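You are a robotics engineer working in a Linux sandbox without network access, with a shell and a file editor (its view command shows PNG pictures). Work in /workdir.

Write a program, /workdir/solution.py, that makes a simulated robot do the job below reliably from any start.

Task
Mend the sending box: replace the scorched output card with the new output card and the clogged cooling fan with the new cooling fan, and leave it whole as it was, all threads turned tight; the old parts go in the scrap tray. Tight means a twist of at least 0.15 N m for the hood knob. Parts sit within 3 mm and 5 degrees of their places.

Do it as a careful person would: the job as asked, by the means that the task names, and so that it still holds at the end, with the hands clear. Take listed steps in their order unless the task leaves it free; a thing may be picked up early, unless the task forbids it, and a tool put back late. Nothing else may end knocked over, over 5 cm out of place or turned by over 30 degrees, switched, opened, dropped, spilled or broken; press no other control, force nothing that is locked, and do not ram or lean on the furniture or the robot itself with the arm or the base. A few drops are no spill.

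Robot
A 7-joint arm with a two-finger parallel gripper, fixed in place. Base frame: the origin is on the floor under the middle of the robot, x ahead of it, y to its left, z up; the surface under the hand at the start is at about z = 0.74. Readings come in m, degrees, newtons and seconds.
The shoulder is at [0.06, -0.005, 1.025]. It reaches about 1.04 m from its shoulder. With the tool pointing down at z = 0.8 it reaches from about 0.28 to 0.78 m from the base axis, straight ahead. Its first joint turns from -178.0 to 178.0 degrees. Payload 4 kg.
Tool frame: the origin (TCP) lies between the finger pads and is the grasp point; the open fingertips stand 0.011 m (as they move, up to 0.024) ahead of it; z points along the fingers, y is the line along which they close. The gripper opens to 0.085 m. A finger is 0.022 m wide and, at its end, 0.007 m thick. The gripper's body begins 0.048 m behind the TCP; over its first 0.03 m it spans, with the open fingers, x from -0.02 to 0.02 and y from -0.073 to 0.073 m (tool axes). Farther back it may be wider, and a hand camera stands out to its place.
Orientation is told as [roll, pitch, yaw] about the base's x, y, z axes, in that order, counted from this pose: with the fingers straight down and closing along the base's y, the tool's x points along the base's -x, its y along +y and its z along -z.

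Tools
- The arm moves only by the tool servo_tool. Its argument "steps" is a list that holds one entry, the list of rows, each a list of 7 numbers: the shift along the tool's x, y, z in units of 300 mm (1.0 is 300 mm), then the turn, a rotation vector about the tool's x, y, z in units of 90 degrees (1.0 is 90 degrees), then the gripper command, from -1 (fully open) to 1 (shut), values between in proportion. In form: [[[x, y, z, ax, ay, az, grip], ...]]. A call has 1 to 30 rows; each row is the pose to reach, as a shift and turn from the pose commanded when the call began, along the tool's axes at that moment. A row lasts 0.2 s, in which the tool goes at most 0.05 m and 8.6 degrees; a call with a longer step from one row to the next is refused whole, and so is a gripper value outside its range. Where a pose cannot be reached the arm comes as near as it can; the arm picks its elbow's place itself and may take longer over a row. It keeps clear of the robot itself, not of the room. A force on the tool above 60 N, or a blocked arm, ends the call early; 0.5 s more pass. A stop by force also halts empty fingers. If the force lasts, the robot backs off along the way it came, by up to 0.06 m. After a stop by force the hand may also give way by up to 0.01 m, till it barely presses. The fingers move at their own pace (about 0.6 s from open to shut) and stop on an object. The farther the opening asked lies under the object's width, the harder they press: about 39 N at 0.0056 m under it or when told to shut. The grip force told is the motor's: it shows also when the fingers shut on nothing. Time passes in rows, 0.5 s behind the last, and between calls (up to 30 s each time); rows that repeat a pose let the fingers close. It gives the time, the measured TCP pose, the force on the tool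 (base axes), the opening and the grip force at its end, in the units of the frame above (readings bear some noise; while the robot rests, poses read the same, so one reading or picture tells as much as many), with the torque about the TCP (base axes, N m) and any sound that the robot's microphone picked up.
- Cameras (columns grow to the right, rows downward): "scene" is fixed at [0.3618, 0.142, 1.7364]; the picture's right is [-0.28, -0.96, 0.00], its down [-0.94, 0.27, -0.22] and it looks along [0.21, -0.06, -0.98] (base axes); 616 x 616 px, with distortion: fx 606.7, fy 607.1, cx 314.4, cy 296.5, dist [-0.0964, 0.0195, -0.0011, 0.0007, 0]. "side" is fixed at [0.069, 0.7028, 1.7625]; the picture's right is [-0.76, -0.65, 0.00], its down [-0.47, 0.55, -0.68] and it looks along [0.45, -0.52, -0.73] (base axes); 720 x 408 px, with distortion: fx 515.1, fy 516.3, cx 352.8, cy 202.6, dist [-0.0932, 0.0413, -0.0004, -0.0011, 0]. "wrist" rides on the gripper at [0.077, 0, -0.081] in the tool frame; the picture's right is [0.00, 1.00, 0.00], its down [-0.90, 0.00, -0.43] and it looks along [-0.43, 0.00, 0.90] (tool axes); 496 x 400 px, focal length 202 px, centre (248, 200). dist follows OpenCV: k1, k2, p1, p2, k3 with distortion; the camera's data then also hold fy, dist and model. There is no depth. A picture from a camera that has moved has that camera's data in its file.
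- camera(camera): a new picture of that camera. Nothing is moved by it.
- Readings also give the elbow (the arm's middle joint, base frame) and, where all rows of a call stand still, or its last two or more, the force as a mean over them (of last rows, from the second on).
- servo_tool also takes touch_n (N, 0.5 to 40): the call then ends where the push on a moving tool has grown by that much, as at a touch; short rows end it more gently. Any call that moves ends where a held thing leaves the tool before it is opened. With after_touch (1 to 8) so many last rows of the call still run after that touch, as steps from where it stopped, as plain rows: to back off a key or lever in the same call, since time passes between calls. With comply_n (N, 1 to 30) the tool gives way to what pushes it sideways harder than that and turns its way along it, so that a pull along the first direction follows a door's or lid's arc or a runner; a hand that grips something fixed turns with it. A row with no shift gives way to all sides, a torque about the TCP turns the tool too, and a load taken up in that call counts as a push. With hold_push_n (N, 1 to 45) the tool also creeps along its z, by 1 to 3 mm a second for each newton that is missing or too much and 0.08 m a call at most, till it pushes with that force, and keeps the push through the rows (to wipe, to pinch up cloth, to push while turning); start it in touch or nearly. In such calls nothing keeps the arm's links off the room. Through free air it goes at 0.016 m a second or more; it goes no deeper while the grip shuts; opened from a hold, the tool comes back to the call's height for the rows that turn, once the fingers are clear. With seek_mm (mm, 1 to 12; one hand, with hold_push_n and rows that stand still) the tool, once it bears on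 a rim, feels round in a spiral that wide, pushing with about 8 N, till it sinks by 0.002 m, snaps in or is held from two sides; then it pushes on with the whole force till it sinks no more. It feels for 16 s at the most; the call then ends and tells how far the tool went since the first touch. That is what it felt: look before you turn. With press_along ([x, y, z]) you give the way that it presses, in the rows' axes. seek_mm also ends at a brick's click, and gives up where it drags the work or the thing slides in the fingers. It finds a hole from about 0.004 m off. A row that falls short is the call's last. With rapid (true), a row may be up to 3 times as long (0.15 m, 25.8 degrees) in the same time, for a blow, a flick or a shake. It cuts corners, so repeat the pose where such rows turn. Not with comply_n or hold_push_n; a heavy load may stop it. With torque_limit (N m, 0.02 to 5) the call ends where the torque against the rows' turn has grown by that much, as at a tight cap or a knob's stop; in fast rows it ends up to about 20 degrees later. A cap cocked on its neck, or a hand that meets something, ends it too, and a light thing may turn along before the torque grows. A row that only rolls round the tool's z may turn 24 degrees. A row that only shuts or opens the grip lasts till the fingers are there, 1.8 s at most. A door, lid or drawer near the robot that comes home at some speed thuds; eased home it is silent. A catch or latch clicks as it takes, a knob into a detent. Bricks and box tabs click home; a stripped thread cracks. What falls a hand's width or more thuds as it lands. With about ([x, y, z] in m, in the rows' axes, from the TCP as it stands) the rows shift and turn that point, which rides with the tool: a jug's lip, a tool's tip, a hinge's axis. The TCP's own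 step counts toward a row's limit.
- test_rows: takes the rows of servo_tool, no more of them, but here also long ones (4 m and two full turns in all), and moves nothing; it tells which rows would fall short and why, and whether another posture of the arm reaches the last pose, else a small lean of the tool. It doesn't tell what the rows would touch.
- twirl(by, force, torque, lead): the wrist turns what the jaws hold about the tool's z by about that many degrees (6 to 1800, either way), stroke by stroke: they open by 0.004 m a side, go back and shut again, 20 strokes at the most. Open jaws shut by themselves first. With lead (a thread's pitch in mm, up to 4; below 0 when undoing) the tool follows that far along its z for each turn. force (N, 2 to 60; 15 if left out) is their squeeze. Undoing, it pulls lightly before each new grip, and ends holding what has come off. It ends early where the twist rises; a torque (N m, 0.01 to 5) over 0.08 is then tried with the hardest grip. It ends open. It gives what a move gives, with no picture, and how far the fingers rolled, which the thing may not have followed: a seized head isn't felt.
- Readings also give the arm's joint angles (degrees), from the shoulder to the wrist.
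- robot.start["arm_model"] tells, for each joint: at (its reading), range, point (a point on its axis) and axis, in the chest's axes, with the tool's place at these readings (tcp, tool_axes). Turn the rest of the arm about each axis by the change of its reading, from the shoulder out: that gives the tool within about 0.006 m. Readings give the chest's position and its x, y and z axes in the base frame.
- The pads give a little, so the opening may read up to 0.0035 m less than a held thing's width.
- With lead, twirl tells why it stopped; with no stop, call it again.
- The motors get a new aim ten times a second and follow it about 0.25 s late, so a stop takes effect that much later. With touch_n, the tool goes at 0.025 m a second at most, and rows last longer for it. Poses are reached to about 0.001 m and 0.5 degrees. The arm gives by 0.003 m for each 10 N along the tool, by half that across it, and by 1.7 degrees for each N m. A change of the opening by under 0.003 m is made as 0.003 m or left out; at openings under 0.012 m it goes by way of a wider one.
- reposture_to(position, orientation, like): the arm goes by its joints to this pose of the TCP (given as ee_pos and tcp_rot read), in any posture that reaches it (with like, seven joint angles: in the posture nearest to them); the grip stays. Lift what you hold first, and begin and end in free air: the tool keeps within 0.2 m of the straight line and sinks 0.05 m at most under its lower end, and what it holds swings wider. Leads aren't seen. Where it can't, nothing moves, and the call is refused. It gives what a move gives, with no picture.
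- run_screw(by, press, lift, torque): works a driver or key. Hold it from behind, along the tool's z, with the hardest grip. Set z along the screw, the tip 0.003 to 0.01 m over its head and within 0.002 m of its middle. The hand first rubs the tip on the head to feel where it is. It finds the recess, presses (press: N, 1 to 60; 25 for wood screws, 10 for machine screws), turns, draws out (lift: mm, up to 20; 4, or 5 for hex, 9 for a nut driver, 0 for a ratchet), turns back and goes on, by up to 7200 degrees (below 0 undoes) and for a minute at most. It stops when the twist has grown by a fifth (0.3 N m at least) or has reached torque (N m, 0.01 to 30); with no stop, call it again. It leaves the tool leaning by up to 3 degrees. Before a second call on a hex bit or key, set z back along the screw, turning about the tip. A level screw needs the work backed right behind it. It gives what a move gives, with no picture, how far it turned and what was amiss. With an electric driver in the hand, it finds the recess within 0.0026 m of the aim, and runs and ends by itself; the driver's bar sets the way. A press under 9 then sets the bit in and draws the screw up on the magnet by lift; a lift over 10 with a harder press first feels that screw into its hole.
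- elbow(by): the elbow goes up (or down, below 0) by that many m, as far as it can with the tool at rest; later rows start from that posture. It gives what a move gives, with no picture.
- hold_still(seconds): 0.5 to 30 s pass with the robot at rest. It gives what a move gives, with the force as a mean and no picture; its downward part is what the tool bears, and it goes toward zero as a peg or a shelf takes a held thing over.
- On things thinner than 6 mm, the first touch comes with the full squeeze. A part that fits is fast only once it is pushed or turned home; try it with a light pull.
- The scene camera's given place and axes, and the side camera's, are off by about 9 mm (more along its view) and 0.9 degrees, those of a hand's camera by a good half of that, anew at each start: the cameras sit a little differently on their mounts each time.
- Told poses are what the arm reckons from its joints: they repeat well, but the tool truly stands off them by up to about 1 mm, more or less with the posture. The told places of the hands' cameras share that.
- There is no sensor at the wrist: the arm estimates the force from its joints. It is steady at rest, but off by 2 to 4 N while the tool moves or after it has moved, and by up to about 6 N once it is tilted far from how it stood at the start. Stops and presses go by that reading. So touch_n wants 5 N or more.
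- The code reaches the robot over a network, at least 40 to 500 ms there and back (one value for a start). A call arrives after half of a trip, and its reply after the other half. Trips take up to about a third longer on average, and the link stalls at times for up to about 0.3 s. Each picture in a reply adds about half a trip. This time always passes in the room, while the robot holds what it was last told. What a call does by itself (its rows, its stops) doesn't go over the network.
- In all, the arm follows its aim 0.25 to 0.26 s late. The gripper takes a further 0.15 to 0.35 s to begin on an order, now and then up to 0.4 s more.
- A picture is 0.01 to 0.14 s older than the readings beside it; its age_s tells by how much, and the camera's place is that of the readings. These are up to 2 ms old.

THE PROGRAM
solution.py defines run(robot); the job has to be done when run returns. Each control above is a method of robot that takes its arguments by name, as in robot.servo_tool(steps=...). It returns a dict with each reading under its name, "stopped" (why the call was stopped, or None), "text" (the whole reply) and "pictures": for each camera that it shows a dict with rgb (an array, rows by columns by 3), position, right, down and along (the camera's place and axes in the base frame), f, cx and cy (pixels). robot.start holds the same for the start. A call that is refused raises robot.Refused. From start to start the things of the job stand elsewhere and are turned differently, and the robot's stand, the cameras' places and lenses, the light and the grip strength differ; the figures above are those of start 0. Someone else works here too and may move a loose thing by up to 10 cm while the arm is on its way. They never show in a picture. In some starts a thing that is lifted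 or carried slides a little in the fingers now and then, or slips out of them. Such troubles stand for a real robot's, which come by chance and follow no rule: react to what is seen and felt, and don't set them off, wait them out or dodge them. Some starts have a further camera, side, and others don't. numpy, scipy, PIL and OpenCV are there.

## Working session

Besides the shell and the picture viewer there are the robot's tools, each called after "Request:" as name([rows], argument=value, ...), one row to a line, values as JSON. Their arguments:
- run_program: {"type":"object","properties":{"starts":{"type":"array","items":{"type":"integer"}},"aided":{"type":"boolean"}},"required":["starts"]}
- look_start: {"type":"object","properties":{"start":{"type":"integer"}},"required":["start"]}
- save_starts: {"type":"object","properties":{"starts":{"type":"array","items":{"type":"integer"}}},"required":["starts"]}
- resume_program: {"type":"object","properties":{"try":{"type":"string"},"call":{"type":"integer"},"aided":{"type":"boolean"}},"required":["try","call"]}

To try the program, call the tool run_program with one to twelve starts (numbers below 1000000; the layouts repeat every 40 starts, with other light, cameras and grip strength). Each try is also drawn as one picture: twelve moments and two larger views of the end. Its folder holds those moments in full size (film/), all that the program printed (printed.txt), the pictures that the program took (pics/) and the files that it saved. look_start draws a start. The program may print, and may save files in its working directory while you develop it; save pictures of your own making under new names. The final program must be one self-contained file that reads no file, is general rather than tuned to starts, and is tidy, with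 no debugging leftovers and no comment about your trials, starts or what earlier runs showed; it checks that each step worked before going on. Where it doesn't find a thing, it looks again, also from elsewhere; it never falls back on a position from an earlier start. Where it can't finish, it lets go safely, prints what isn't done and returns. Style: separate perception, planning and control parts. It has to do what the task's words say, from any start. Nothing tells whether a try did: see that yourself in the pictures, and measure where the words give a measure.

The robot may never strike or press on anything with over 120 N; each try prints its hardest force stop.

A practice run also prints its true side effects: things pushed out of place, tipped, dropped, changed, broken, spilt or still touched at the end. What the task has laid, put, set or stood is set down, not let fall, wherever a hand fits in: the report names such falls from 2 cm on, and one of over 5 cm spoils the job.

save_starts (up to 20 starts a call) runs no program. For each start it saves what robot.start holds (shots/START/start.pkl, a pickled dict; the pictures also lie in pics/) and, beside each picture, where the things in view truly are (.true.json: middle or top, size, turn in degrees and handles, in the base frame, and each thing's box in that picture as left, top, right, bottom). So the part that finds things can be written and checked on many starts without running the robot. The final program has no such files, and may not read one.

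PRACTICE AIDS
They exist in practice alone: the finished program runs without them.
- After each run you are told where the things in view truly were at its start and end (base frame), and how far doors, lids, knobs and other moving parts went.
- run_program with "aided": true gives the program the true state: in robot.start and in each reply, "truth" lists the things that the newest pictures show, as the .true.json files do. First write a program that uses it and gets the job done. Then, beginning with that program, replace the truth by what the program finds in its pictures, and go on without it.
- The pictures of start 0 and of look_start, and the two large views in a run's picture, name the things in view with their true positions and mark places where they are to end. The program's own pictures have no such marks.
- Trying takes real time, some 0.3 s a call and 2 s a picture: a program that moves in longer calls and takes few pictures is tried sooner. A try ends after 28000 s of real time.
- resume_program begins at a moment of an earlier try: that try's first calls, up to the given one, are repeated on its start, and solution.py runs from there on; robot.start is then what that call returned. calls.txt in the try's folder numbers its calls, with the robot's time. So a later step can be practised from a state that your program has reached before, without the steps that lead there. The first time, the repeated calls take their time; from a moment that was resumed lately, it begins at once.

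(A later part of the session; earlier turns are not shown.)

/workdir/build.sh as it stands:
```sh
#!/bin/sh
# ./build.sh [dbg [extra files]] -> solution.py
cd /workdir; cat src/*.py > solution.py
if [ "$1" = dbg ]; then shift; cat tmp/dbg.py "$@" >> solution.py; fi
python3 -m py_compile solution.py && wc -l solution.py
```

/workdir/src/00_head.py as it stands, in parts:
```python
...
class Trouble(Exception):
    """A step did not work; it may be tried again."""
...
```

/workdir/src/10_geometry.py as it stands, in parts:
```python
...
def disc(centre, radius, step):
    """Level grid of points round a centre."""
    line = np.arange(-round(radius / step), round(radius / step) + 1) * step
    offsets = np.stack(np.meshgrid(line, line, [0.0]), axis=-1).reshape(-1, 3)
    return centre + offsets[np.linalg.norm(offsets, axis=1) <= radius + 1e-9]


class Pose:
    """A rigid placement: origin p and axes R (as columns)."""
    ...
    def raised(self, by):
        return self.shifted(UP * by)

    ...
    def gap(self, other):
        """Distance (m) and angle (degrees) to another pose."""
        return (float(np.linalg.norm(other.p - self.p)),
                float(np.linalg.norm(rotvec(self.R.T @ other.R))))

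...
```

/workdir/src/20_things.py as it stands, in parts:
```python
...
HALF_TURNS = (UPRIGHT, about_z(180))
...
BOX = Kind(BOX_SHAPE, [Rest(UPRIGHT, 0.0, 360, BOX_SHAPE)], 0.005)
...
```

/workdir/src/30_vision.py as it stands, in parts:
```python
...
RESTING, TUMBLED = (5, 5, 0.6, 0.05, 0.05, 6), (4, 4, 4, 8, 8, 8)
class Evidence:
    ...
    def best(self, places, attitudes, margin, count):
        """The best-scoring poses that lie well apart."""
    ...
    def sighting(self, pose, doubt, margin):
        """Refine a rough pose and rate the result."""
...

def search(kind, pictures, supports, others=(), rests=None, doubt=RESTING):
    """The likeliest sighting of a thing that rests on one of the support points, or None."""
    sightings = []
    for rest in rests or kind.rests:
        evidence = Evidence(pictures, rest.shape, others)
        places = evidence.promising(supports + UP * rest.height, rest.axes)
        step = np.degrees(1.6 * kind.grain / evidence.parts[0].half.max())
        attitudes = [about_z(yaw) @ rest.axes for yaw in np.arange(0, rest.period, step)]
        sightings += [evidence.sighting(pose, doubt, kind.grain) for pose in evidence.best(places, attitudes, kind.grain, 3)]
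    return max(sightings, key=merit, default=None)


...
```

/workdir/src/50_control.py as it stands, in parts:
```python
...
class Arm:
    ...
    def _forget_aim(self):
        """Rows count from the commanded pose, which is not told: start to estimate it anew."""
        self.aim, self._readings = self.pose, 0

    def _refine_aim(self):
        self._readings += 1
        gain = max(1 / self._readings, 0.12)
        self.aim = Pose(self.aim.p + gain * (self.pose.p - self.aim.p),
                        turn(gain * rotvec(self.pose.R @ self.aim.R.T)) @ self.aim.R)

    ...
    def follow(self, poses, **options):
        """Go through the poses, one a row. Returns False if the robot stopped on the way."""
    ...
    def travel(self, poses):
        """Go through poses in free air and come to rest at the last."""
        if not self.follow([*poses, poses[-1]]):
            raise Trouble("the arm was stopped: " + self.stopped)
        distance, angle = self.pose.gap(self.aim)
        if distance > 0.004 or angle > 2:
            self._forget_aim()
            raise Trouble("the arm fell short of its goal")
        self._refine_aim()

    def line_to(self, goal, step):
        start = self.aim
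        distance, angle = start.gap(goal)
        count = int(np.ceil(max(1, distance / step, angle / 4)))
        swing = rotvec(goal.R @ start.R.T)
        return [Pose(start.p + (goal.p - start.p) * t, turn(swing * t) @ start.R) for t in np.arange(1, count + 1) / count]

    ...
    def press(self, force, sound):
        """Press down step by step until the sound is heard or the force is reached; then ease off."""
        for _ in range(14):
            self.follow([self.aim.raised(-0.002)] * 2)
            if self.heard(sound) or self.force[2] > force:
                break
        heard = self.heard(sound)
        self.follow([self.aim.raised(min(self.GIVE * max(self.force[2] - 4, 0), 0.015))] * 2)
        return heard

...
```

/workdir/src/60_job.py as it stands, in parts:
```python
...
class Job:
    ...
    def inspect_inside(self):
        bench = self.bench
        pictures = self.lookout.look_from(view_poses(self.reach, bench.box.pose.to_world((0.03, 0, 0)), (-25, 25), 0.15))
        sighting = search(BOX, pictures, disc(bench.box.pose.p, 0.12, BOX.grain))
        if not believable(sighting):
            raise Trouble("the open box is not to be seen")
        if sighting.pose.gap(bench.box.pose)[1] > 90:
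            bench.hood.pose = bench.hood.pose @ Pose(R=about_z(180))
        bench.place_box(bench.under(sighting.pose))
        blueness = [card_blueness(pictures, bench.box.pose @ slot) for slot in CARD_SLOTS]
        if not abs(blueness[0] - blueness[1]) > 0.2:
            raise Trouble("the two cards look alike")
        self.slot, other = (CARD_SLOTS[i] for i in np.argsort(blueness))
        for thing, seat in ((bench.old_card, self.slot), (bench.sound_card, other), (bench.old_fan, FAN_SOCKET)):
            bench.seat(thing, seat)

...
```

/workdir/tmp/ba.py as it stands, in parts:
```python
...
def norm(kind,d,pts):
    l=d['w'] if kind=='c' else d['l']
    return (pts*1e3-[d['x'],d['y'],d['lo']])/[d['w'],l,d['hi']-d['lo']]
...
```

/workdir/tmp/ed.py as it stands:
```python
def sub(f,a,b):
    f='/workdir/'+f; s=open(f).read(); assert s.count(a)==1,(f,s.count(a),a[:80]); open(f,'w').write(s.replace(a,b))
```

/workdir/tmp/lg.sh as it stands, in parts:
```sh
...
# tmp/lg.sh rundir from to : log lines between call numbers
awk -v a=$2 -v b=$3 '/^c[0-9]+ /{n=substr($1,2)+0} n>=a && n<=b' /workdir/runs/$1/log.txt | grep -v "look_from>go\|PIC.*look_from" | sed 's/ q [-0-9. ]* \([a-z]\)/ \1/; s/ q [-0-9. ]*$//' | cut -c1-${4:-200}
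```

```bash
cd /workdir && for s in 44 46 47 48 50 53; do echo "-- $s"; grep -A1 'push_card_home\|sink_fan\|start_knob>feel\|start_knob>seek\|fit_hood>feel\|fit_hood>seek' runs/026_start$s/log.txt | grep -v '^--\|let_go' | sed 's/ q [-0-9. ]* \([a-z]\)/ \1/; s/ q [-0-9. ]*$//; s/fit_part>//' | cut -c1-190; done
```

```text
-- 44
c95 t411 push_card_home>feel [0.6979, 0.0759, 0.816] [0.0, -0.4, -89.6] F [2.1, 0.2, -0.1] w 0.0079 28.1 stopped in row 18: TOUCH
    height_over 4.6 off [-0.27  0.02]
c96 t412 push_card_home>press [0.6979, 0.0759, 0.816] [0.1, -0.4, -89.6] F [3.7, 0.5, 2.8] w 0.0079 27.8
c97 t412 push_card_home>press [0.6979, 0.076, 0.816] [0.0, -0.4, -89.6] F [2.5, 0.4, 5.5] w 0.0079 27.7
c98 t414 push_card_home>press [0.6978, 0.076, 0.8144] [0.0, -0.4, -89.6] F [1.8, 0.0, 5.9] w 0.0079 28.0
c99 t414 push_card_home>press [0.6978, 0.076, 0.814] [0.0, -0.4, -89.6] F [1.3, -0.1, 7.2] w 0.0079 27.7
c100 t416 push_card_home>press [0.6977, 0.076, 0.8114] [0.0, -0.4, -89.6] F [1.9, -0.3, 7.2] w 0.0079 27.7 heard: snap
c101 t416 push_card_home>press [0.6976, 0.076, 0.8114] [0.0, -0.4, -89.6] F [2.7, -0.2, 5.4] w 0.0079 27.6
c146 t507 sink_fan>feel [0.7253, -0.0369, 0.814] [0.1, -40.0, 90.9] F [0.0, -1.1, -0.1] w 0.0499 27.7 stopped in row 6: TOUCH
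    height_over 14.1 off [-0.18  0.23]
c147 t511 sink_fan>seek [0.7254, -0.0381, 0.7998] [0.0, -39.8, 90.9] F [-0.4, -2.6, 2.1] w 0.0499 27.4 the tool went since the first touch: [-0.0002, -0.0011, -0.0139] | stopped in row 2: it
    height_over -0.1 off [-0.29  1.51]
c173 t561 fit_hood>feel [0.7247, 0.0301, 0.8388] [0.1, 0.1, -89.3] F [1.4, -0.6, -1.5] w 0.0299 28.0 stopped in row 28: TOUCH
    height_over -0.4 off [ 0.07 -0.19]
c212 t643 fit_knob>start_knob>feel [0.724, 0.0617, 0.8525] [0.0, 0.0, -179.2] F [0.0, 0.7, 0.8] w 0.0275 27.4 stopped in row 29: TOUCH
    height_over -1.5 off [-32.05  -0.13]
c217 t650 fit_knob>start_knob>feel [0.7243, 0.0301, 0.8585] [0.0, -0.1, -179.2] F [2.2, 0.0, -0.2] w 0.0275 28.1 stopped in row 12: TOUCH
    height_over 6.0 off [-0.3  -0.49]
-- 46
c116 t453 push_card_home>feel [0.6473, 0.0764, 0.8149] [0.2, -0.8, -89.4] F [0.6, -0.2, 0.4] w 0.0081 31.0 stopped in row 17: TOUCH
    height_over 5.2 off [-0.37 -0.05]
c117 t454 push_card_home>press [0.6473, 0.0764, 0.8149] [0.2, -0.8, -89.4] F [-0.5, -0.3, 3.7] w 0.0081 30.6
c118 t455 push_card_home>press [0.6474, 0.0765, 0.8149] [0.1, -0.8, -89.4] F [-1.7, -0.4, 6.9] w 0.0081 30.8
c119 t456 push_card_home>press [0.6474, 0.0763, 0.8138] [0.1, -0.8, -89.4] F [-3.0, -0.5, 8.1] w 0.0081 30.7
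c120 t457 push_card_home>press [0.6475, 0.0764, 0.8133] [0.1, -0.8, -89.4] F [-4.0, -0.7, 10.4] w 0.0081 30.6
c121 t458 push_card_home>press [0.6476, 0.0765, 0.8128] [0.1, -0.9, -89.4] F [-4.4, -1.0, 12.1] w 0.0081 30.3
c122 t459 push_card_home>press [0.6477, 0.0765, 0.8101] [0.1, -0.7, -89.4] F [-2.9, -1.8, 10.0] w 0.0081 30.8 heard: snap
c123 t460 push_card_home>press [0.6477, 0.0765, 0.8101] [0.1, -0.7, -89.4] F [-2.5, -2.1, 8.5] w 0.0081 31.3
c168 t553 sink_fan>feel [0.674, -0.0314, 0.8022] [0.1, 0.2, 90.7] F [-0.2, 0.3, -0.6] w 0.0499 30.9 stopped in row 12: TOUCH
    height_over 0.3 off [-0.11  0.13]
c194 t604 fit_hood>feel [0.6734, 0.0294, 0.8391] [0.3, 0.2, -89.5] F [-0.2, 0.7, -2.3] w 0.0299 30.7 stopped in row 28: TOUCH
    height_over 0.4 off [ 0.3  -0.28]
c215 t648 fit_knob>start_knob>feel [0.6726, 0.0623, 0.8523] [0.0, 0.1, -179.4] F [-0.6, -0.4, -0.1] w 0.0281 30.6 stopped in row 27: TOUCH
    height_over -0.7 off [-32.16   0.13]
c220 t656 fit_knob>start_knob>feel [0.6727, 0.0299, 0.8583] [0.0, 0.1, -179.4] F [0.5, 0.6, 0.9] w 0.0281 30.7 stopped in row 9: TOUCH
    height_over 6.0 off [ 0.41 -0.09]
-- 47
c93 t413 push_card_home>feel [0.6475, 0.0731, 0.8153] [-0.1, 9.5, -89.3] F [-1.0, 1.4, -1.4] w 0.0079 34.6 stopped in row 16: TOUCH
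    height_over 5.3 off [ 0.3  -0.06]
c94 t414 push_card_home>press [0.6476, 0.0731, 0.8153] [-0.1, 9.5, -89.3] F [-2.4, 1.0, 2.2] w 0.0079 34.6
c95 t416 push_card_home>press [0.6476, 0.0731, 0.8153] [-0.2, 9.5, -89.3] F [-3.5, 0.8, 5.3] w 0.0079 35.0
c96 t417 push_card_home>press [0.6475, 0.0731, 0.814] [-0.2, 9.5, -89.3] F [-5.1, 0.1, 7.1] w 0.0079 34.5
c97 t418 push_card_home>press [0.6476, 0.0732, 0.8136] [-0.2, 9.5, -89.3] F [-5.7, -0.1, 8.8] w 0.0079 34.8
c98 t419 push_card_home>press [0.6478, 0.0731, 0.8102] [-0.2, 9.5, -89.3] F [-4.6, 0.4, 7.8] w 0.0079 34.9 heard: snap
c99 t420 push_card_home>press [0.6477, 0.0732, 0.8102] [-0.2, 9.5, -89.3] F [-4.2, 0.4, 6.8] w 0.0079 35.3
c143 t514 sink_fan>feel [0.6746, -0.0321, 0.8017] [-0.1, -0.4, 90.7] F [0.2, 0.5, -0.7] w 0.0499 34.8 stopped in row 13: TOUCH
    height_over 0.3 off [-0.21  0.37]
c169 t567 fit_hood>feel [0.6745, 0.029, 0.8386] [0.0, 0.2, -89.3] F [-1.9, 0.6, -4.0] w 0.0299 35.0 stopped in row 28: TOUCH
    height_over 0.2 off [ 1.05 -0.49]
c190 t612 fit_knob>start_knob>feel [0.6738, 0.0618, 0.8521] [0.2, 0.0, -179.6] F [-0.6, 1.6, 1.1] w 0.0273 35.1 stopped in row 26: TOUCH
    height_over -0.6 off [-32.04   0.26]
c195 t620 fit_knob>start_knob>feel [0.6733, 0.0299, 0.8583] [0.1, 0.1, -179.1] F [-2.5, 0.7, 0.0] w 0.0273 34.7 stopped in row 12: TOUCH
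    height_over 6.2 off [-0.45 -0.08]
-- 48
c94 t390 push_card_home>feel [0.595, 0.075, 0.8064] [-0.1, 11.6, -179.3] F [-1.9, -0.8, 3.2] w 0.056 35.6 stopped in row 16: TOUCH
    height_over 4.8 off [0.28 0.32]
c95 t391 push_card_home>press [0.5951, 0.075, 0.8064] [-0.1, 11.5, -179.3] F [-4.4, -1.1, 7.3] w 0.056 35.6
c96 t392 push_card_home>press [0.5949, 0.0751, 0.8053] [-0.1, 11.6, -179.3] F [-4.3, -1.1, 8.4] w 0.056 34.9
c97 t393 push_card_home>press [0.5951, 0.0749, 0.8046] [0.0, 11.5, -179.3] F [-6.5, -1.1, 10.4] w 0.056 35.8
c98 t394 push_card_home>press [0.5949, 0.0749, 0.8029] [-0.1, 11.7, -179.3] F [-5.3, -0.7, 10.1] w 0.056 35.8
c99 t396 push_card_home>press [0.5948, 0.075, 0.8011] [-0.1, 11.7, -179.3] F [-5.5, -0.2, 11.0] w 0.056 35.4 heard: snap
c100 t397 push_card_home>press [0.5948, 0.075, 0.8011] [-0.1, 11.7, -179.3] F [-3.8, -1.0, 7.3] w 0.056 35.7
c145 t486 sink_fan>feel [0.6251, -0.0318, 0.8027] [0.0, 0.0, 90.5] F [-1.5, -1.3, 1.0] w 0.05 35.8 stopped in row 12: TOUCH
    height_over -0.1 off [-0.26  0.03]
c171 t537 fit_hood>feel [0.6239, 0.0298, 0.8393] [0.3, -0.1, -89.0] F [-0.4, -1.7, -0.9] w 0.03 36.1 stopped in row 28: TOUCH
    height_over -0.4 off [ 0.25 -0.07]
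c192 t581 fit_knob>start_knob>feel [0.6242, 0.0622, 0.8529] [-0.3, 0.0, -178.9] F [-0.2, 0.2, 1.0] w 0.0276 36.0 stopped in row 28: TOUCH
    height_over -1.0 off [-32.26   0.29]
c197 t588 fit_knob>start_knob>feel [0.6242, 0.0297, 0.8588] [0.1, 0.0, -178.9] F [-1.2, -1.7, 1.4] w 0.0272 35.6 stopped in row 9: TOUCH
    height_over 5.9 off [0.35 0.04]
-- 50
c119 t451 push_card_home>feel [0.5479, -0.0239, 0.8147] [0.3, 0.6, 90.0] F [-1.0, 0.8, 0.5] w 0.0079 43.8 stopped in row 16: TOUCH
    height_over 5.5 off [0.03 0.34]
c120 t452 push_card_home>press [0.548, -0.0239, 0.8147] [0.3, 0.6, 90.0] F [-2.0, 0.9, 4.7] w 0.0079 43.4
c121 t453 push_card_home>press [0.548, -0.0239, 0.8146] [0.4, 0.6, 90.0] F [-3.0, 1.3, 8.3] w 0.0079 43.9
c122 t454 push_card_home>press [0.5481, -0.0238, 0.8144] [0.4, 0.7, 90.0] F [-3.5, 1.4, 10.5] w 0.0079 43.6
c123 t455 push_card_home>press [0.548, -0.0236, 0.8129] [0.4, 0.6, 90.0] F [-4.1, 1.4, 11.3] w 0.0079 44.0
c124 t456 push_card_home>press [0.5481, -0.0238, 0.8095] [0.4, 0.5, 90.0] F [-3.7, 1.7, 9.5] w 0.0079 43.9 heard: snap
c125 t457 push_card_home>press [0.5481, -0.0238, 0.8095] [0.4, 0.5, 89.9] F [-2.6, 1.3, 6.1] w 0.0079 44.2
c182 t566 sink_fan>feel [0.5748, -0.1325, 0.8023] [0.1, -0.1, 90.3] F [-0.4, 1.3, 0.0] w 0.05 43.4 stopped in row 13: TOUCH
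    height_over 0.2 off [-0.47 -0.01]
c207 t612 fit_hood>feel [0.5743, -0.0709, 0.8387] [0.0, 0.4, 90.3] F [-0.9, 1.9, -2.1] w 0.0301 44.3 stopped in row 28: TOUCH
    height_over -0.1 off [0.1  0.16]
c228 t653 fit_knob>start_knob>feel [0.5742, -0.0388, 0.8526] [0.1, 0.0, -179.8] F [-0.9, 1.7, 0.4] w 0.0272 43.8 stopped in row 27: TOUCH
    height_over -1.0 off [-32.1    0.32]
c233 t661 fit_knob>start_knob>feel [0.5738, -0.0704, 0.8585] [0.0, -0.1, -179.8] F [-0.5, 1.4, 0.6] w 0.0272 44.1 stopped in row 11: TOUCH
    height_over 5.9 off [-0.89 -0.36]
-- 53
c94 t400 push_card_home>feel [0.6496, -0.0744, 0.8155] [0.0, 0.6, 90.1] F [0.5, -0.3, 0.1] w 0.008 30.8 stopped in row 16: TOUCH
    height_over 5.8 off [0.09 0.18]
c95 t401 push_card_home>press [0.6497, -0.0744, 0.8155] [0.0, 0.6, 90.1] F [-0.7, -0.2, 3.4] w 0.008 31.2
c96 t402 push_card_home>press [0.6497, -0.0744, 0.8155] [0.0, 0.6, 90.1] F [-1.8, 0.0, 6.5] w 0.008 30.9
c97 t403 push_card_home>press [0.6498, -0.0743, 0.8154] [0.1, 0.7, 90.1] F [-2.9, 0.2, 9.4] w 0.008 30.5
c98 t404 push_card_home>press [0.6498, -0.0741, 0.8151] [0.1, 0.7, 90.1] F [-3.9, 0.6, 12.1] w 0.008 31.1
c99 t405 push_card_home>press [0.6496, -0.074, 0.8115] [0.1, 0.6, 90.1] F [-2.6, 0.2, 9.2] w 0.008 30.6 heard: snap
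c100 t407 push_card_home>press [0.6496, -0.074, 0.8115] [0.1, 0.6, 90.1] F [-1.8, 0.1, 7.2] w 0.008 31.3
c144 t498 sink_fan>feel [0.6766, -0.182, 0.8139] [0.3, -0.2, 90.0] F [0.2, -1.0, -1.4] w 0.0499 30.1 stopped in row 6: TOUCH
    height_over 12.2 off [0.14 0.13]
c145 t516 sink_fan>seek [0.6753, -0.1814, 0.8017] [0.4, 0.6, 90.9] F [-1.8, -1.0, 9.1] w 0.0499 30.9 the tool went since the first touch: [-0.0013, 0.0002, 0.0001]
    height_over -0.0 off [ 1.47 -0.16]
c164 t554 sink_fan>feel [0.6759, -0.1818, 0.8027] [0.0, 0.9, 90.3] F [0.6, 0.0, 0.5] w 0.0499 30.9 stopped in row 12: TOUCH
    height_over 0.2 off [0.13 0.14]
c189 t606 fit_hood>feel [0.6758, -0.1208, 0.8383] [-0.3, 0.1, 90.2] F [1.0, -0.1, -2.3] w 0.0301 30.4 stopped in row 28: TOUCH
    height_over -0.0 off [0.26 0.06]
c210 t650 fit_knob>start_knob>feel [0.6767, -0.0881, 0.8524] [0.1, -0.4, -179.8] F [-0.3, -0.6, -0.6] w 0.0282 30.3 stopped in row 29: TOUCH
    height_over -0.6 off [-32.47   0.66]
c215 t659 fit_knob>start_knob>feel [0.6763, -0.1202, 0.8583] [0.0, -0.5, -179.8] F [0.0, 0.3, -4.4] w 0.0282 30.7 stopped in row 10: TOUCH
    height_over 5.9 off [-0.5  -0.57]
```

```bash
cd /workdir && cat > tmp/e1.py <<'E'
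from ed import sub
sub('src/30_vision.py','''def search(kind, pictures, supports, others=(), rests=None, doubt=RESTING):
    """The likeliest sighting of a thing that rests on one of the support points, or None."""''','''def search(kind, pictures, supports, others=(), rests=None, doubt=RESTING, guesses=()):
    """The likeliest sighting of a thing that rests on one of the support points or near a guess, or None."""''')
sub('src/30_vision.py','''        sightings += [evidence.sighting(pose, doubt, kind.grain) for pose in evidence.best(places, attitudes, kind.grain, 3)]
''','''        poses = [*guesses, *evidence.best(places, attitudes, kind.grain, 3)]
        sightings += [evidence.sighting(pose, doubt, kind.grain) for pose in poses]
''')
sub('src/60_job.py','''        sighting = search(BOX, pictures, disc(bench.box.pose.p, 0.12, BOX.grain))
''','''        sighting = search(BOX, pictures, disc(bench.box.pose.p, 0.12, BOX.grain),
                          guesses=[bench.box.pose @ Pose(R=turned) for turned in HALF_TURNS])
''')
sub('src/50_control.py','''        if not self.follow([*poses, poses[-1]]):
            raise Trouble("the arm was stopped: " + self.stopped)
        distance, angle = self.pose.gap(self.aim)
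        if distance > 0.004 or angle > 2:
            self._forget_aim()
            raise Trouble("the arm fell short of its goal")
        self._refine_aim()
''','''        goal = poses[-1]
        for _ in range(2):
            if not self.follow([*poses, goal]):
                raise Trouble("the arm was stopped: " + self.stopped)
            distance, angle = self.pose.gap(goal)
            if distance < 0.004 and angle < 2:
                return self._refine_aim()
            self._forget_aim()
            if np.linalg.norm(self.force) > 10 or distance > 0.02:
                break
            poses = self.line_to(goal, 0.004)
        raise Trouble("the arm fell short of its goal")
''')
sub('src/50_control.py','''        """Press down step by step until the sound is heard or the force is reached; then ease off."""
        for _ in range(14):
            self.follow([self.aim.raised(-0.002)] * 2)
            if self.heard(sound) or self.force[2] > force:
                break
        heard = self.heard(sound)
''','''        """Press down step by step until just past the sound, or until the force is reached; then ease off."""
        heard = False
        for _ in range(15):
            last = heard
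            self.follow([self.aim.raised(-0.003 if last else -0.002)] * 2)
            heard = heard or self.heard(sound)
            if last or self.force[2] > force:
                break
''')
E
./py tmp/e1.py; ./build.sh dbg
```

```text
1993 solution.py
```

Request:
run_program(starts=[57,69,70,74,72,68,51,40,52,42], aided=true)

```text
start 57: the program ran to its end; ended at 383 s after 85 calls; force stops 0; side effects: none; picture: runs/027_start57/film.png
truly, at the start (base frame, m): cooling fan middle [0.635, 0.167, 0.765], turned 79.0 degrees; sending box hood middle [0.725, 0.03, 0.787], turned -90.0 degrees; output card middle [0.824, 0.198, 0.766], turned -80.0 degrees; hood knob middle [0.725, 0.03, 0.835], turned -90.0 degrees; scrap tray top [0.73, -0.205, 0.744], turned -90.0 degrees; sending box middle [0.725, 0.03, 0.788], turned -90.0 degrees
truly, at the end (base frame, m): cooling fan middle [0.635, 0.167, 0.765], turned 79.0 degrees; sending box hood middle [0.557, -0.207, 0.78], turned 90.0 degrees; output card middle [0.751, 0.076, 0.779], turned -90.0 degrees; output card middle [0.824, 0.198, 0.766], turned -80.0 degrees; hood knob middle [0.595, 0.01, 0.748], turned -90.0 degrees; scorched output card middle [0.768, -0.208, 0.747], turned 180.0 degrees; clogged cooling fan middle [0.725, -0.032, 0.78], turned -90.0 degrees; scrap tray top [0.73, -0.205, 0.744], turned -90.0 degrees; scrap tray middle [0.73, -0.205, 0.755], turned -90.0 degrees; sending box middle [0.725, 0.03, 0.788], turned -90.0 degrees; module puller middle [0.86, 0.01, 0.772], turned 180.0 degrees; cloth middle [0.712, -0.47, 0.762], its own corners [[0.605, -0.424, 0.745], [0.656, -0.494, 0.741], [0.756, -0.557, 0.741], [0.717, -0.411, 0.742]], 23%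 lying open; sending box leaflet middle [1.023, 0.081, 0.873], turned -90.0 degrees
[c73] put the scorched card in the scrap tray: the arm fell short of its goal
[c74] put the scorched card in the scrap tray: the arm fell short of its goal
[c75] put the scorched card in the scrap tray: the arm fell short of its goal
[c76] put the scorched card in the scrap tray: the arm fell short of its goal
[c77] put the scorched card in the scrap tray: the arm fell short of its goal
[c78] put the scorched card in the scrap tray: the arm fell short of its goal
[c78] Giving up: could not put the scorched card in the scrap tray. Not done: put the scorched card in the scrap tray; fit the new card; put the clogged fan in the scrap tray; fit the new fan; put the hood back; screw the hood knob on tight.
[c79] draw the hand clear: the arm fell short of its goal
[c80] draw the hand clear: the arm fell short of its goal
[c81] draw the hand clear: the arm fell short of its goal
[c83] draw the hand clear: the arm fell short of its goal

start 69: the program ran to its end; ended at 873 s after 224 calls; force stops 0; side effects: none; picture: runs/027_start69/film.png
truly, at the start (base frame, m): cooling fan middle [0.73, 0.138, 0.765], turned -137.0 degrees; sending box hood middle [0.725, -0.02, 0.787], turned -90.0 degrees; output card middle [0.827, 0.204, 0.766], turned -83.0 degrees; hood knob middle [0.725, -0.02, 0.835], turned -90.0 degrees; scrap tray top [0.73, -0.255, 0.744], turned -90.0 degrees
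truly, at the end (base frame, m): cooling fan middle [0.725, -0.082, 0.78], turned 90.0 degrees; sending box hood middle [0.725, -0.02, 0.787], turned -89.0 degrees; output card middle [0.698, 0.025, 0.778], turned -90.0 degrees; hood knob middle [0.724, -0.02, 0.835], turned -118.0 degrees; scorched output card middle [0.77, -0.259, 0.747], turned 180.0 degrees; clogged cooling fan middle [0.693, -0.256, 0.769], turned 0.0 degrees; scrap tray top [0.73, -0.255, 0.744], turned -90.0 degrees; sending box middle [0.724, -0.02, 0.788], turned -89.0 degrees; module puller middle [0.86, -0.04, 0.772], turned 180.0 degrees; scrap tray middle [0.73, -0.255, 0.755], turned -90.0 degrees; spares holder middle [0.827, 0.204, 0.751], turned -82.0 degrees; sending box leaflet middle [1.042, -0.014, 0.873], turned -83.0 degrees
[c181] screw the hood knob on tight: the hood knob is no longer where it was
[c223] The box is mended.

start 70: the program ran to its end; ended at 925 s after 260 calls; force stops 0; side effects: none; picture: runs/027_start70/film.png
truly, at the start (base frame, m): cooling fan middle [0.666, 0.333, 0.765], turned 75.0 degrees; sending box hood middle [0.725, 0.08, 0.787], turned -90.0 degrees; output card middle [0.869, 0.272, 0.766], turned -90.0 degrees; hood knob middle [0.725, 0.08, 0.835], turned -90.0 degrees; scrap tray top [0.73, -0.155, 0.744], turned -90.0 degrees; sending box middle [0.725, 0.08, 0.788], turned -90.0 degrees; scrap tray middle [0.73, -0.155, 0.755], turned -90.0 degrees; module puller middle [0.86, 0.06, 0.772], turned 180.0 degrees
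truly, at the end (base frame, m): cooling fan middle [0.724, 0.018, 0.78], turned 91.0 degrees; sending box hood middle [0.723, 0.08, 0.787], turned -89.0 degrees; output card middle [0.697, 0.126, 0.779], turned -89.0 degrees; hood knob middle [0.724, 0.08, 0.835], turned -108.0 degrees; scorched output card middle [0.767, -0.155, 0.747], turned -180.0 degrees; clogged cooling fan middle [0.692, -0.154, 0.769], turned 180.0 degrees; scrap tray top [0.73, -0.155, 0.744], turned -90.0 degrees; sending box middle [0.724, 0.08, 0.788], turned -89.0 degrees; module puller middle [0.86, 0.06, 0.772], turned 180.0 degrees; scrap tray middle [0.73, -0.155, 0.755], turned -90.0 degrees; spares holder middle [0.869, 0.272, 0.751], turned -90.0 degrees; sending box leaflet middle [1.048, 0.064, 0.873], turned -83.0 degrees
[c182] screw the hood knob on tight: the hood knob is no longer where it was
[c221] screw the hood knob on tight: the hood knob does not sit in its place
[c259] The box is mended.

start 74: the program ran to its end; ended at 1092 s after 306 calls; force stops 0; side effects: none; picture: runs/027_start74/film.png
truly, at the start (base frame, m): cooling fan middle [0.663, 0.266, 0.765], turned 65.0 degrees; sending box hood middle [0.675, -0.02, 0.787], turned -90.0 degrees; output card middle [0.834, 0.117, 0.766], turned -76.0 degrees; hood knob middle [0.675, -0.02, 0.835], turned -90.0 degrees; scrap tray top [0.68, -0.255, 0.744], turned -90.0 degrees; scrap tray middle [0.68, -0.255, 0.755], turned -90.0 degrees
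truly, at the end (base frame, m): cooling fan middle [0.675, -0.082, 0.78], turned -89.0 degrees; sending box hood middle [0.674, -0.02, 0.787], turned -89.0 degrees; output card middle [0.647, 0.025, 0.779], turned -89.0 degrees; hood knob middle [0.674, -0.02, 0.835], turned -146.0 degrees; scorched output card middle [0.72, -0.255, 0.747], turned -179.0 degrees; clogged cooling fan middle [0.642, -0.256, 0.769], turned 0.0 degrees; scrap tray top [0.68, -0.255, 0.744], turned -90.0 degrees; sending box middle [0.674, -0.02, 0.788], turned -89.0 degrees; module puller middle [0.81, -0.04, 0.772], turned 180.0 degrees; spares holder middle [0.833, 0.117, 0.751], turned -76.0 degrees; scrap tray middle [0.68, -0.255, 0.755], turned -90.0 degrees; sending box leaflet middle [1.006, -0.055, 0.873], turned -92.0 degrees
[c141] fit the new fan: the held thing slipped out of the fingers
[c205] screw the hood knob on tight: the hood knob is no longer where it was
[c244] screw the hood knob on tight: the hood knob does not sit in its place
[c265] screw the hood knob on tight: the held thing slipped out of the fingers
[c305] The box is mended.

start 72: the program ran to its end; ended at 891 s after 254 calls; force stops 0; side effects: none; picture: runs/027_start72/film.png
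truly, at the start (base frame, m): cooling fan middle [0.837, 0.278, 0.765], turned -143.0 degrees; sending box hood middle [0.725, 0.08, 0.787], turned -90.0 degrees; output card middle [0.686, 0.262, 0.766], turned -84.0 degrees; hood knob middle [0.725, 0.08, 0.835], turned -90.0 degrees; scrap tray top [0.73, -0.155, 0.744], turned -90.0 degrees; cloth middle [0.712, -0.42, 0.762], its own corners [[0.605, -0.374, 0.745], [0.656, -0.444, 0.741], [0.756, -0.507, 0.741], [0.717, -0.361, 0.742]], 23% lying open; scrap tray middle [0.73, -0.155, 0.755], turned -90.0 degrees
truly, at the end (base frame, m): cooling fan middle [0.725, 0.018, 0.78], turned -89.0 degrees; sending box hood middle [0.724, 0.08, 0.787], turned -89.0 degrees; output card middle [0.698, 0.126, 0.779], turned -89.0 degrees; hood knob middle [0.724, 0.08, 0.835], turned 86.0 degrees; scorched output card middle [0.767, -0.155, 0.747], turned 179.0 degrees; clogged cooling fan middle [0.691, -0.155, 0.769], turned 180.0 degrees; scrap tray top [0.73, -0.155, 0.744], turned -90.0 degrees; sending box middle [0.724, 0.08, 0.788], turned -89.0 degrees; module puller middle [0.86, 0.06, 0.772], turned 180.0 degrees; spares holder middle [0.686, 0.262, 0.751], turned -85.0 degrees; sending box leaflet middle [1.01, 0.104, 0.873], turned -85.0 degrees; scrap tray middle [0.73, -0.155, 0.755], turned -90.0 degrees
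[c164] fit the new fan: the held thing slipped out of the fingers
[c253] The box is mended.

start 68: the program ran to its end; ended at 821 s after 210 calls; force stops 0; side effects: none; picture: runs/027_start68/film.png
truly, at the start (base frame, m): cooling fan middle [0.772, 0.378, 0.765], turned 45.0 degrees; sending box hood middle [0.625, 0.08, 0.787], turned -90.0 degrees; output card middle [0.567, 0.244, 0.766], turned -111.0 degrees; hood knob middle [0.625, 0.08, 0.835], turned -90.0 degrees; scrap tray top [0.63, -0.155, 0.744], turned -90.0 degrees; scrap tray middle [0.63, -0.155, 0.755], turned -90.0 degrees; cloth middle [0.612, -0.421, 0.762], its own corners [[0.505, -0.374, 0.745], [0.555, -0.445, 0.741], [0.656, -0.507, 0.741], [0.617, -0.361, 0.742]], 23% lying open
truly, at the end (base frame, m): cooling fan middle [0.625, 0.018, 0.78], turned 91.0 degrees; sending box hood middle [0.624, 0.08, 0.787], turned -89.0 degrees; output card middle [0.598, 0.126, 0.779], turned -89.0 degrees; hood knob middle [0.624, 0.08, 0.835], turned -122.0 degrees; scorched output card middle [0.668, -0.154, 0.747], turned -180.0 degrees; clogged cooling fan middle [0.592, -0.155, 0.769], turned -180.0 degrees; scrap tray top [0.63, -0.155, 0.744], turned -90.0 degrees; sending box middle [0.624, 0.08, 0.788], turned -89.0 degrees; module puller middle [0.76, 0.06, 0.772], turned 180.0 degrees; spares holder middle [0.567, 0.244, 0.751], turned -111.0 degrees; sending box leaflet middle [0.906, 0.068, 0.873], turned -94.0 degrees; scrap tray middle [0.63, -0.155, 0.755], turned -90.0 degrees
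[c209] The box is mended.

start 51: the program ran to its end; ended at 3225 s after 441 calls; force stops 0; side effects: none; picture: runs/027_start51/film.png
truly, at the start (base frame, m): cooling fan middle [0.255, 0.387, 0.765], turned -10.0 degrees; sending box hood middle [0.421, 0.322, 0.787], turned -45.0 degrees; output card middle [0.388, 0.592, 0.766], turned -55.0 degrees; hood knob middle [0.421, 0.322, 0.835], turned -45.0 degrees; scrap tray top [0.59, 0.159, 0.744], turned -45.0 degrees; spares holder middle [0.388, 0.592, 0.751], turned -55.0 degrees
truly, at the end (base frame, m): cooling fan middle [0.465, 0.277, 0.78], turned -45.0 degrees; sending box hood middle [0.421, 0.32, 0.787], turned -44.0 degrees; output card middle [0.369, 0.333, 0.779], turned 136.0 degrees; hood knob middle [0.42, 0.32, 0.835], turned 14.0 degrees; scorched output card middle [0.618, 0.186, 0.747], turned 135.0 degrees; clogged cooling fan middle [0.564, 0.132, 0.769], turned 45.0 degrees; scrap tray top [0.59, 0.159, 0.744], turned -45.0 degrees; sending box middle [0.42, 0.32, 0.788], turned -44.0 degrees; module puller middle [0.53, 0.403, 0.772], turned -135.0 degrees; sending box leaflet middle [0.689, 0.454, 0.873], turned -43.0 degrees; scrap tray middle [0.59, 0.159, 0.755], turned -45.0 degrees; spares holder middle [0.388, 0.592, 0.751], turned -55.0 degrees
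[c207] screw the hood knob on tight: the knob is not tight
[c253] screw the hood knob on tight: the knob is not tight
[c300] screw the hood knob on tight: the knob is not tight
[c346] screw the hood knob on tight: the knob is not tight
[c393] screw the hood knob on tight: the knob is not tight
[c440] screw the hood knob on tight: the knob is not tight
[c440] Giving up: could not screw the hood knob on tight. Not done: screw the hood knob on tight.

start 40: the program ran to its end; ended at 815 s after 207 calls; force stops 0; side effects: none; picture: runs/027_start40/film.png
truly, at the start (base frame, m): cooling fan middle [0.554, 0.281, 0.765], turned 44.0 degrees; sending box hood middle [0.625, 0.03, 0.787], turned -90.0 degrees; output card middle [0.758, 0.144, 0.766], turned -56.0 degrees; hood knob middle [0.625, 0.03, 0.835], turned -90.0 degrees; scrap tray top [0.63, -0.205, 0.744], turned -90.0 degrees; scrap tray middle [0.63, -0.205, 0.755], turned -90.0 degrees
truly, at the end (base frame, m): cooling fan middle [0.625, -0.032, 0.78], turned -89.0 degrees; sending box hood middle [0.625, 0.029, 0.787], turned -89.0 degrees; output card middle [0.598, 0.076, 0.779], turned 90.0 degrees; hood knob middle [0.624, 0.03, 0.835], turned 63.0 degrees; scorched output card middle [0.671, -0.203, 0.747], turned 180.0 degrees; clogged cooling fan middle [0.593, -0.205, 0.769], turned 0.0 degrees; scrap tray top [0.63, -0.205, 0.744], turned -90.0 degrees; sending box middle [0.624, 0.03, 0.788], turned -89.0 degrees; module puller middle [0.76, 0.01, 0.772], turned 180.0 degrees; spares holder middle [0.758, 0.144, 0.751], turned -56.0 degrees; scrap tray middle [0.63, -0.205, 0.755], turned -90.0 degrees; sending box leaflet middle [0.942, 0.049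, 0.873], turned -95.0 degrees
[c206] The box is mended.

start 52: the program ran to its end; ended at 837 s after 229 calls; force stops 0; side effects: none; picture: runs/027_start52/film.png
truly, at the start (base frame, m): cooling fan middle [0.731, 0.202, 0.765], turned -95.0 degrees; sending box hood middle [0.625, -0.02, 0.787], turned -90.0 degrees; output card middle [0.545, 0.225, 0.766], turned -117.0 degrees; hood knob middle [0.625, -0.02, 0.835], turned -90.0 degrees; scrap tray top [0.63, -0.255, 0.744], turned -90.0 degrees; scrap tray middle [0.63, -0.255, 0.755], turned -90.0 degrees
truly, at the end (base frame, m): cooling fan middle [0.625, -0.082, 0.78], turned 91.0 degrees; sending box hood middle [0.624, -0.02, 0.787], turned -89.0 degrees; output card middle [0.597, 0.026, 0.779], turned -89.0 degrees; hood knob middle [0.624, -0.02, 0.835], turned 77.0 degrees; scorched output card middle [0.667, -0.256, 0.747], turned -180.0 degrees; clogged cooling fan middle [0.592, -0.255, 0.769], turned 0.0 degrees; scrap tray top [0.63, -0.255, 0.744], turned -90.0 degrees; sending box middle [0.624, -0.02, 0.788], turned -89.0 degrees; module puller middle [0.76, -0.04, 0.772], turned 180.0 degrees; sending box leaflet middle [0.894, -0.037, 0.873], turned -91.0 degrees; scrap tray middle [0.63, -0.255, 0.755], turned -90.0 degrees; spares holder middle [0.544, 0.225, 0.751], turned -117.0 degrees
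[c228] The box is mended.

start 42: the program ran to its end; ended at 370 s after 89 calls; force stops 0; side effects: none; picture: runs/027_start42/film.png
truly, at the start (base frame, m): cooling fan middle [0.756, 0.237, 0.765], turned 122.0 degrees; sending box hood middle [0.675, -0.02, 0.787], turned -90.0 degrees; output card middle [0.755, 0.141, 0.766], turned -126.0 degrees; hood knob middle [0.675, -0.02, 0.835], turned -90.0 degrees; scrap tray top [0.68, -0.255, 0.744], turned -90.0 degrees; sending box middle [0.675, -0.02, 0.788], turned -90.0 degrees
truly, at the end (base frame, m): cooling fan middle [0.756, 0.237, 0.765], turned 122.0 degrees; sending box hood middle [0.508, -0.256, 0.78], turned -90.0 degrees; output card middle [0.7, 0.026, 0.779], turned -90.0 degrees; output card middle [0.755, 0.141, 0.766], turned -126.0 degrees; hood knob middle [0.547, -0.04, 0.748], turned 87.0 degrees; scorched output card middle [0.719, -0.257, 0.747], turned -180.0 degrees; clogged cooling fan middle [0.675, -0.082, 0.78], turned -90.0 degrees; scrap tray top [0.68, -0.255, 0.744], turned -90.0 degrees; spares holder middle [0.754, 0.141, 0.751], turned -126.0 degrees; sending box middle [0.674, -0.02, 0.788], turned -90.0 degrees; module puller middle [0.81, -0.04, 0.772], turned 180.0 degrees; sending box leaflet middle [0.973, -0.062, 0.873], turned -89.0 degrees; scrap tray middle [0.68, -0.255, 0.755], turned -90.0 degrees
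[c77] fit the new card: the arm fell short of its goal
[c78] fit the new card: the arm fell short of its goal
[c79] fit the new card: the arm fell short of its goal
[c80] fit the new card: the arm fell short of its goal
[c81] fit the new card: the arm fell short of its goal
[c82] fit the new card: the arm fell short of its goal
[c82] Giving up: could not fit the new card. Not done: fit the new card; put the clogged fan in the scrap tray; fit the new fan; put the hood back; screw the hood knob on tight.
[c83] draw the hand clear: the arm fell short of its goal
[c84] draw the hand clear: the arm fell short of its goal
[c85] draw the hand clear: the arm fell short of its goal
[c86] draw the hand clear: the arm fell short of its goal
[c87] draw the hand clear: the arm fell short of its goal
[c89] draw the hand clear: the arm fell short of its goal
[c89] Giving up: could not draw the hand clear.
```

```bash
cd /workdir; grep -n -B7 -A12 -m1 'PRINT' runs/027_start57/log.txt | cut -c1-330; echo; grep -n -B7 -A5 -m1 'PRINT' runs/027_start42/log.txt | cut -c1-330
```

```text
98-    fit <genexpr> [ 729.6 -206.2  740.2] y-0.3 t0.0 x [-0.03  0.02  0.03  0.01 -0.02 -0.01] supp 0.79 n 526
99-c69 t362 scrap>lower>go [0.7682, -0.1926, 0.8301] [25.0, 0.0, 179.5] F [0.8, -4.2, -1.8] w 0.008 27.7 q -87.4 89.2 21.0 
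100-c70 t367 scrap>lower>feel [0.7678, -0.1925, 0.7948] [25.0, 0.0, 179.5] F [1.2, -2.0, 0.5] w 0.008 27.0 q -84.9 86.8 21.5 stopped in row 21: TOUCH
101-    height_over 0.1 off [0.07 0.07]
102-c71 t369 scrap>let_go>set_opening [0.7678, -0.1925, 0.7948] [25.0, 0.0, 179.5] F [1.3, -1.9, -0.1] w 0.026 0.1 q -84.9 86.8 21.5 
103-c72 t371 scrap>let_go [0.7679, -0.1735, 0.8357] [25.0, 0.0, 179.5] F [0.0, -1.4, -1.3] w 0.026 0.0 q -84.3 90.7 20.4 
104-c73 t372 scrap>find>inspect>look_from>go [0.7601, -0.178, 0.8497] [19.5, 1.4, 176.7] F [-1.0, -2.2, -0.4] w 0.0853 0.0 q -86.5 92.2 21.4 out of reach, approached as far as the arm can: row 4 (row 4: joint 1 at its end (1 is at the shoulder); short by 0.005 m and 4.0 degrees)
105:PRINT put the scorched card in the scrap tray: the arm fell short of its goal
106-c74 t373 scrap>locate>find>inspect>look_from>go [0.7578, -0.1788, 0.8501] [18.4, 1.6, 175.9] F [0.1, -2.8, 0.5] w 0.0853 0.0 q -87.0 92.4 21.5 out of reach, approached as far as the arm can: row 1 (row 1: joint 1 at its end (1 is at the shoulder); short by 0.005 m and 3.0 degrees)
107-PRINT put the scorched card in the scrap tray: the arm fell short of its goal
108-c75 t374 scrap>locate>find>inspect>look_from>go [0.7562, -0.1788, 0.8513] [17.9, 1.8, 175.3] F [0.6, -2.3, 0.4] w 0.0853 0.1 q -87.1 92.5 21.6 out of reach, approached as far as the arm can: row 1 (row 1: joint 1 at its end (1 is at the shoulder); short by 0.006 m and 5.0 degrees)
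109-PRINT put the scorched card in the scrap tray: the arm fell short of its goal
110-c76 t374 scrap>locate>find>inspect>look_from>go [0.754, -0.1791, 0.8516] [16.9, 2.0, 174.8] F [-1.3, -1.9, -0.7] w 0.0853 0.1 q -87.5 92.4 22.1 out of reach, approached as far as the arm can: row 1 (row 1: joint 1 at its end (1 is at the shoulder); short by 0.006 m and 4.0 degrees)
111-PRINT put the scorched card in the scrap tray: the arm fell short of its goal
112-c77 t375 scrap>locate>find>inspect>look_from>go [0.7529, -0.1804, 0.8525] [16.0, 2.3, 174.3] F [-0.4, -1.2, -0.7] w 0.0853 0.0 q -85.5 93.2 22.5 out of reach, approached as far as the arm can: row 1 (row 1: joint 1 at its end (1 is at the shoulder); short by 0.006 m and 4.0 degrees)
113-PRINT put the scorched card in the scrap tray: the arm fell short of its goal
114-c78 t376 scrap>locate>find>inspect>look_from>go [0.7511, -0.1796, 0.8525] [15.5, 2.3, 174.2] F [0.9, 0.1, -0.8] w 0.0853 0.0 q -83.4 93.9 23.3 out of reach, approached as far as the arm can: row 1 (row 1: joint 1 at its end (1 is at the shoulder); short by 0.006 m and 4.0 degrees)
115-PRINT put the scorched card in the scrap tray: the arm fell short of its goal
116-PRINT Giving up: could not put the scorched card in the scrap tray. Not done: put the scorched card in the scrap tray; fit the new card; put the clogged fan in the scrap tray; fit the new fan; put the hood back; screw the hood knob on tight.
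117-c79 t377 finish>go [0.726, -0.1744, 0.9639] [15.5, 2.4, 174.2] F [1.3, -1.6, -1.8] w 0.0853 0.1 q -81.7 102.3 24.9 out of reach, approached as far as the arm can: row 4 (row 4: joint 1 at its end (1 is at the shoulder); short by 0.023 m and 0.0 degrees)

104-c73 PIC 22 scrap>find>inspect>look_from
105-c74 t351 scrap>find>inspect>look_from>go [0.7189, -0.2549, 0.8634] [-0.2, -0.1, 53.3] F [-2.1, -0.3, -1.2] w 0.0853 0.0 q 119.4 93.1 -116.1 
106-c75 PIC 23 scrap>find>inspect>look_from
107-    search OLD_CARD [ 721.5 -255.2  742.7] y90.0 t84.0 score 0.79 supp 0.82 0.8s
108-=== done put the scorched card in the scrap tray c75
109-c76 t356 fit_part>fetch>find>inspect>look_from>go [0.7436, 0.013, 0.8644] [0.1, -0.2, -142.2] F [-1.4, 0.5, -1.4] w 0.0853 0.0 q 106.2 93.6 17.7 
110-c77 t359 fit_part>fetch>find>inspect>look_from>go [0.7516, 0.1083, 0.8647] [0.0, -0.1, -83.3] F [-2.2, 0.1, -0.3] w 0.0853 0.0 q 94.3 98.8 72.5 out of reach, approached as far as the arm can: row 8 (row 8: joint 1 at its end (1 is at the shoulder); short by 0.007 m and 4.0 degrees)
111:PRINT fit the new card: the arm fell short of its goal
112-c78 t360 fit_part>fetch>find>inspect>look_from>go [0.7516, 0.1113, 0.8647] [0.3, 0.2, -81.3] F [-1.3, -0.4, -0.7] w 0.0853 0.0 q 91.4 99.1 73.6 out of reach, approached as far as the arm can: row 1 (row 1: joint 1 at its end (1 is at the shoulder); short by 0.008 m and 4.0 degrees)
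113-PRINT fit the new card: the arm fell short of its goal
114-c79 t360 fit_part>fetch>find>inspect>look_from>go [0.7515, 0.114, 0.8653] [0.5, 0.2, -79.3] F [-3.1, -0.6, 0.7] w 0.0853 0.1 q 93.9 98.3 75.5 out of reach, approached as far as the arm can: row 1 (row 1: joint 1 at its end (1 is at the shoulder); short by 0.007 m and 4.0 degrees)
115-PRINT fit the new card: the arm fell short of its goal
116-c80 t361 fit_part>fetch>find>inspect>look_from>go [0.7509, 0.1162, 0.8649] [0.5, 0.2, -77.8] F [-2.7, 0.0, 0.5] w 0.0853 0.1 q 93.8 98.3 76.7 out of reach, approached as far as the arm can: row 1 (row 1: joint 1 at its end (1 is at the shoulder); short by 0.007 m and 4.0 degrees)
```

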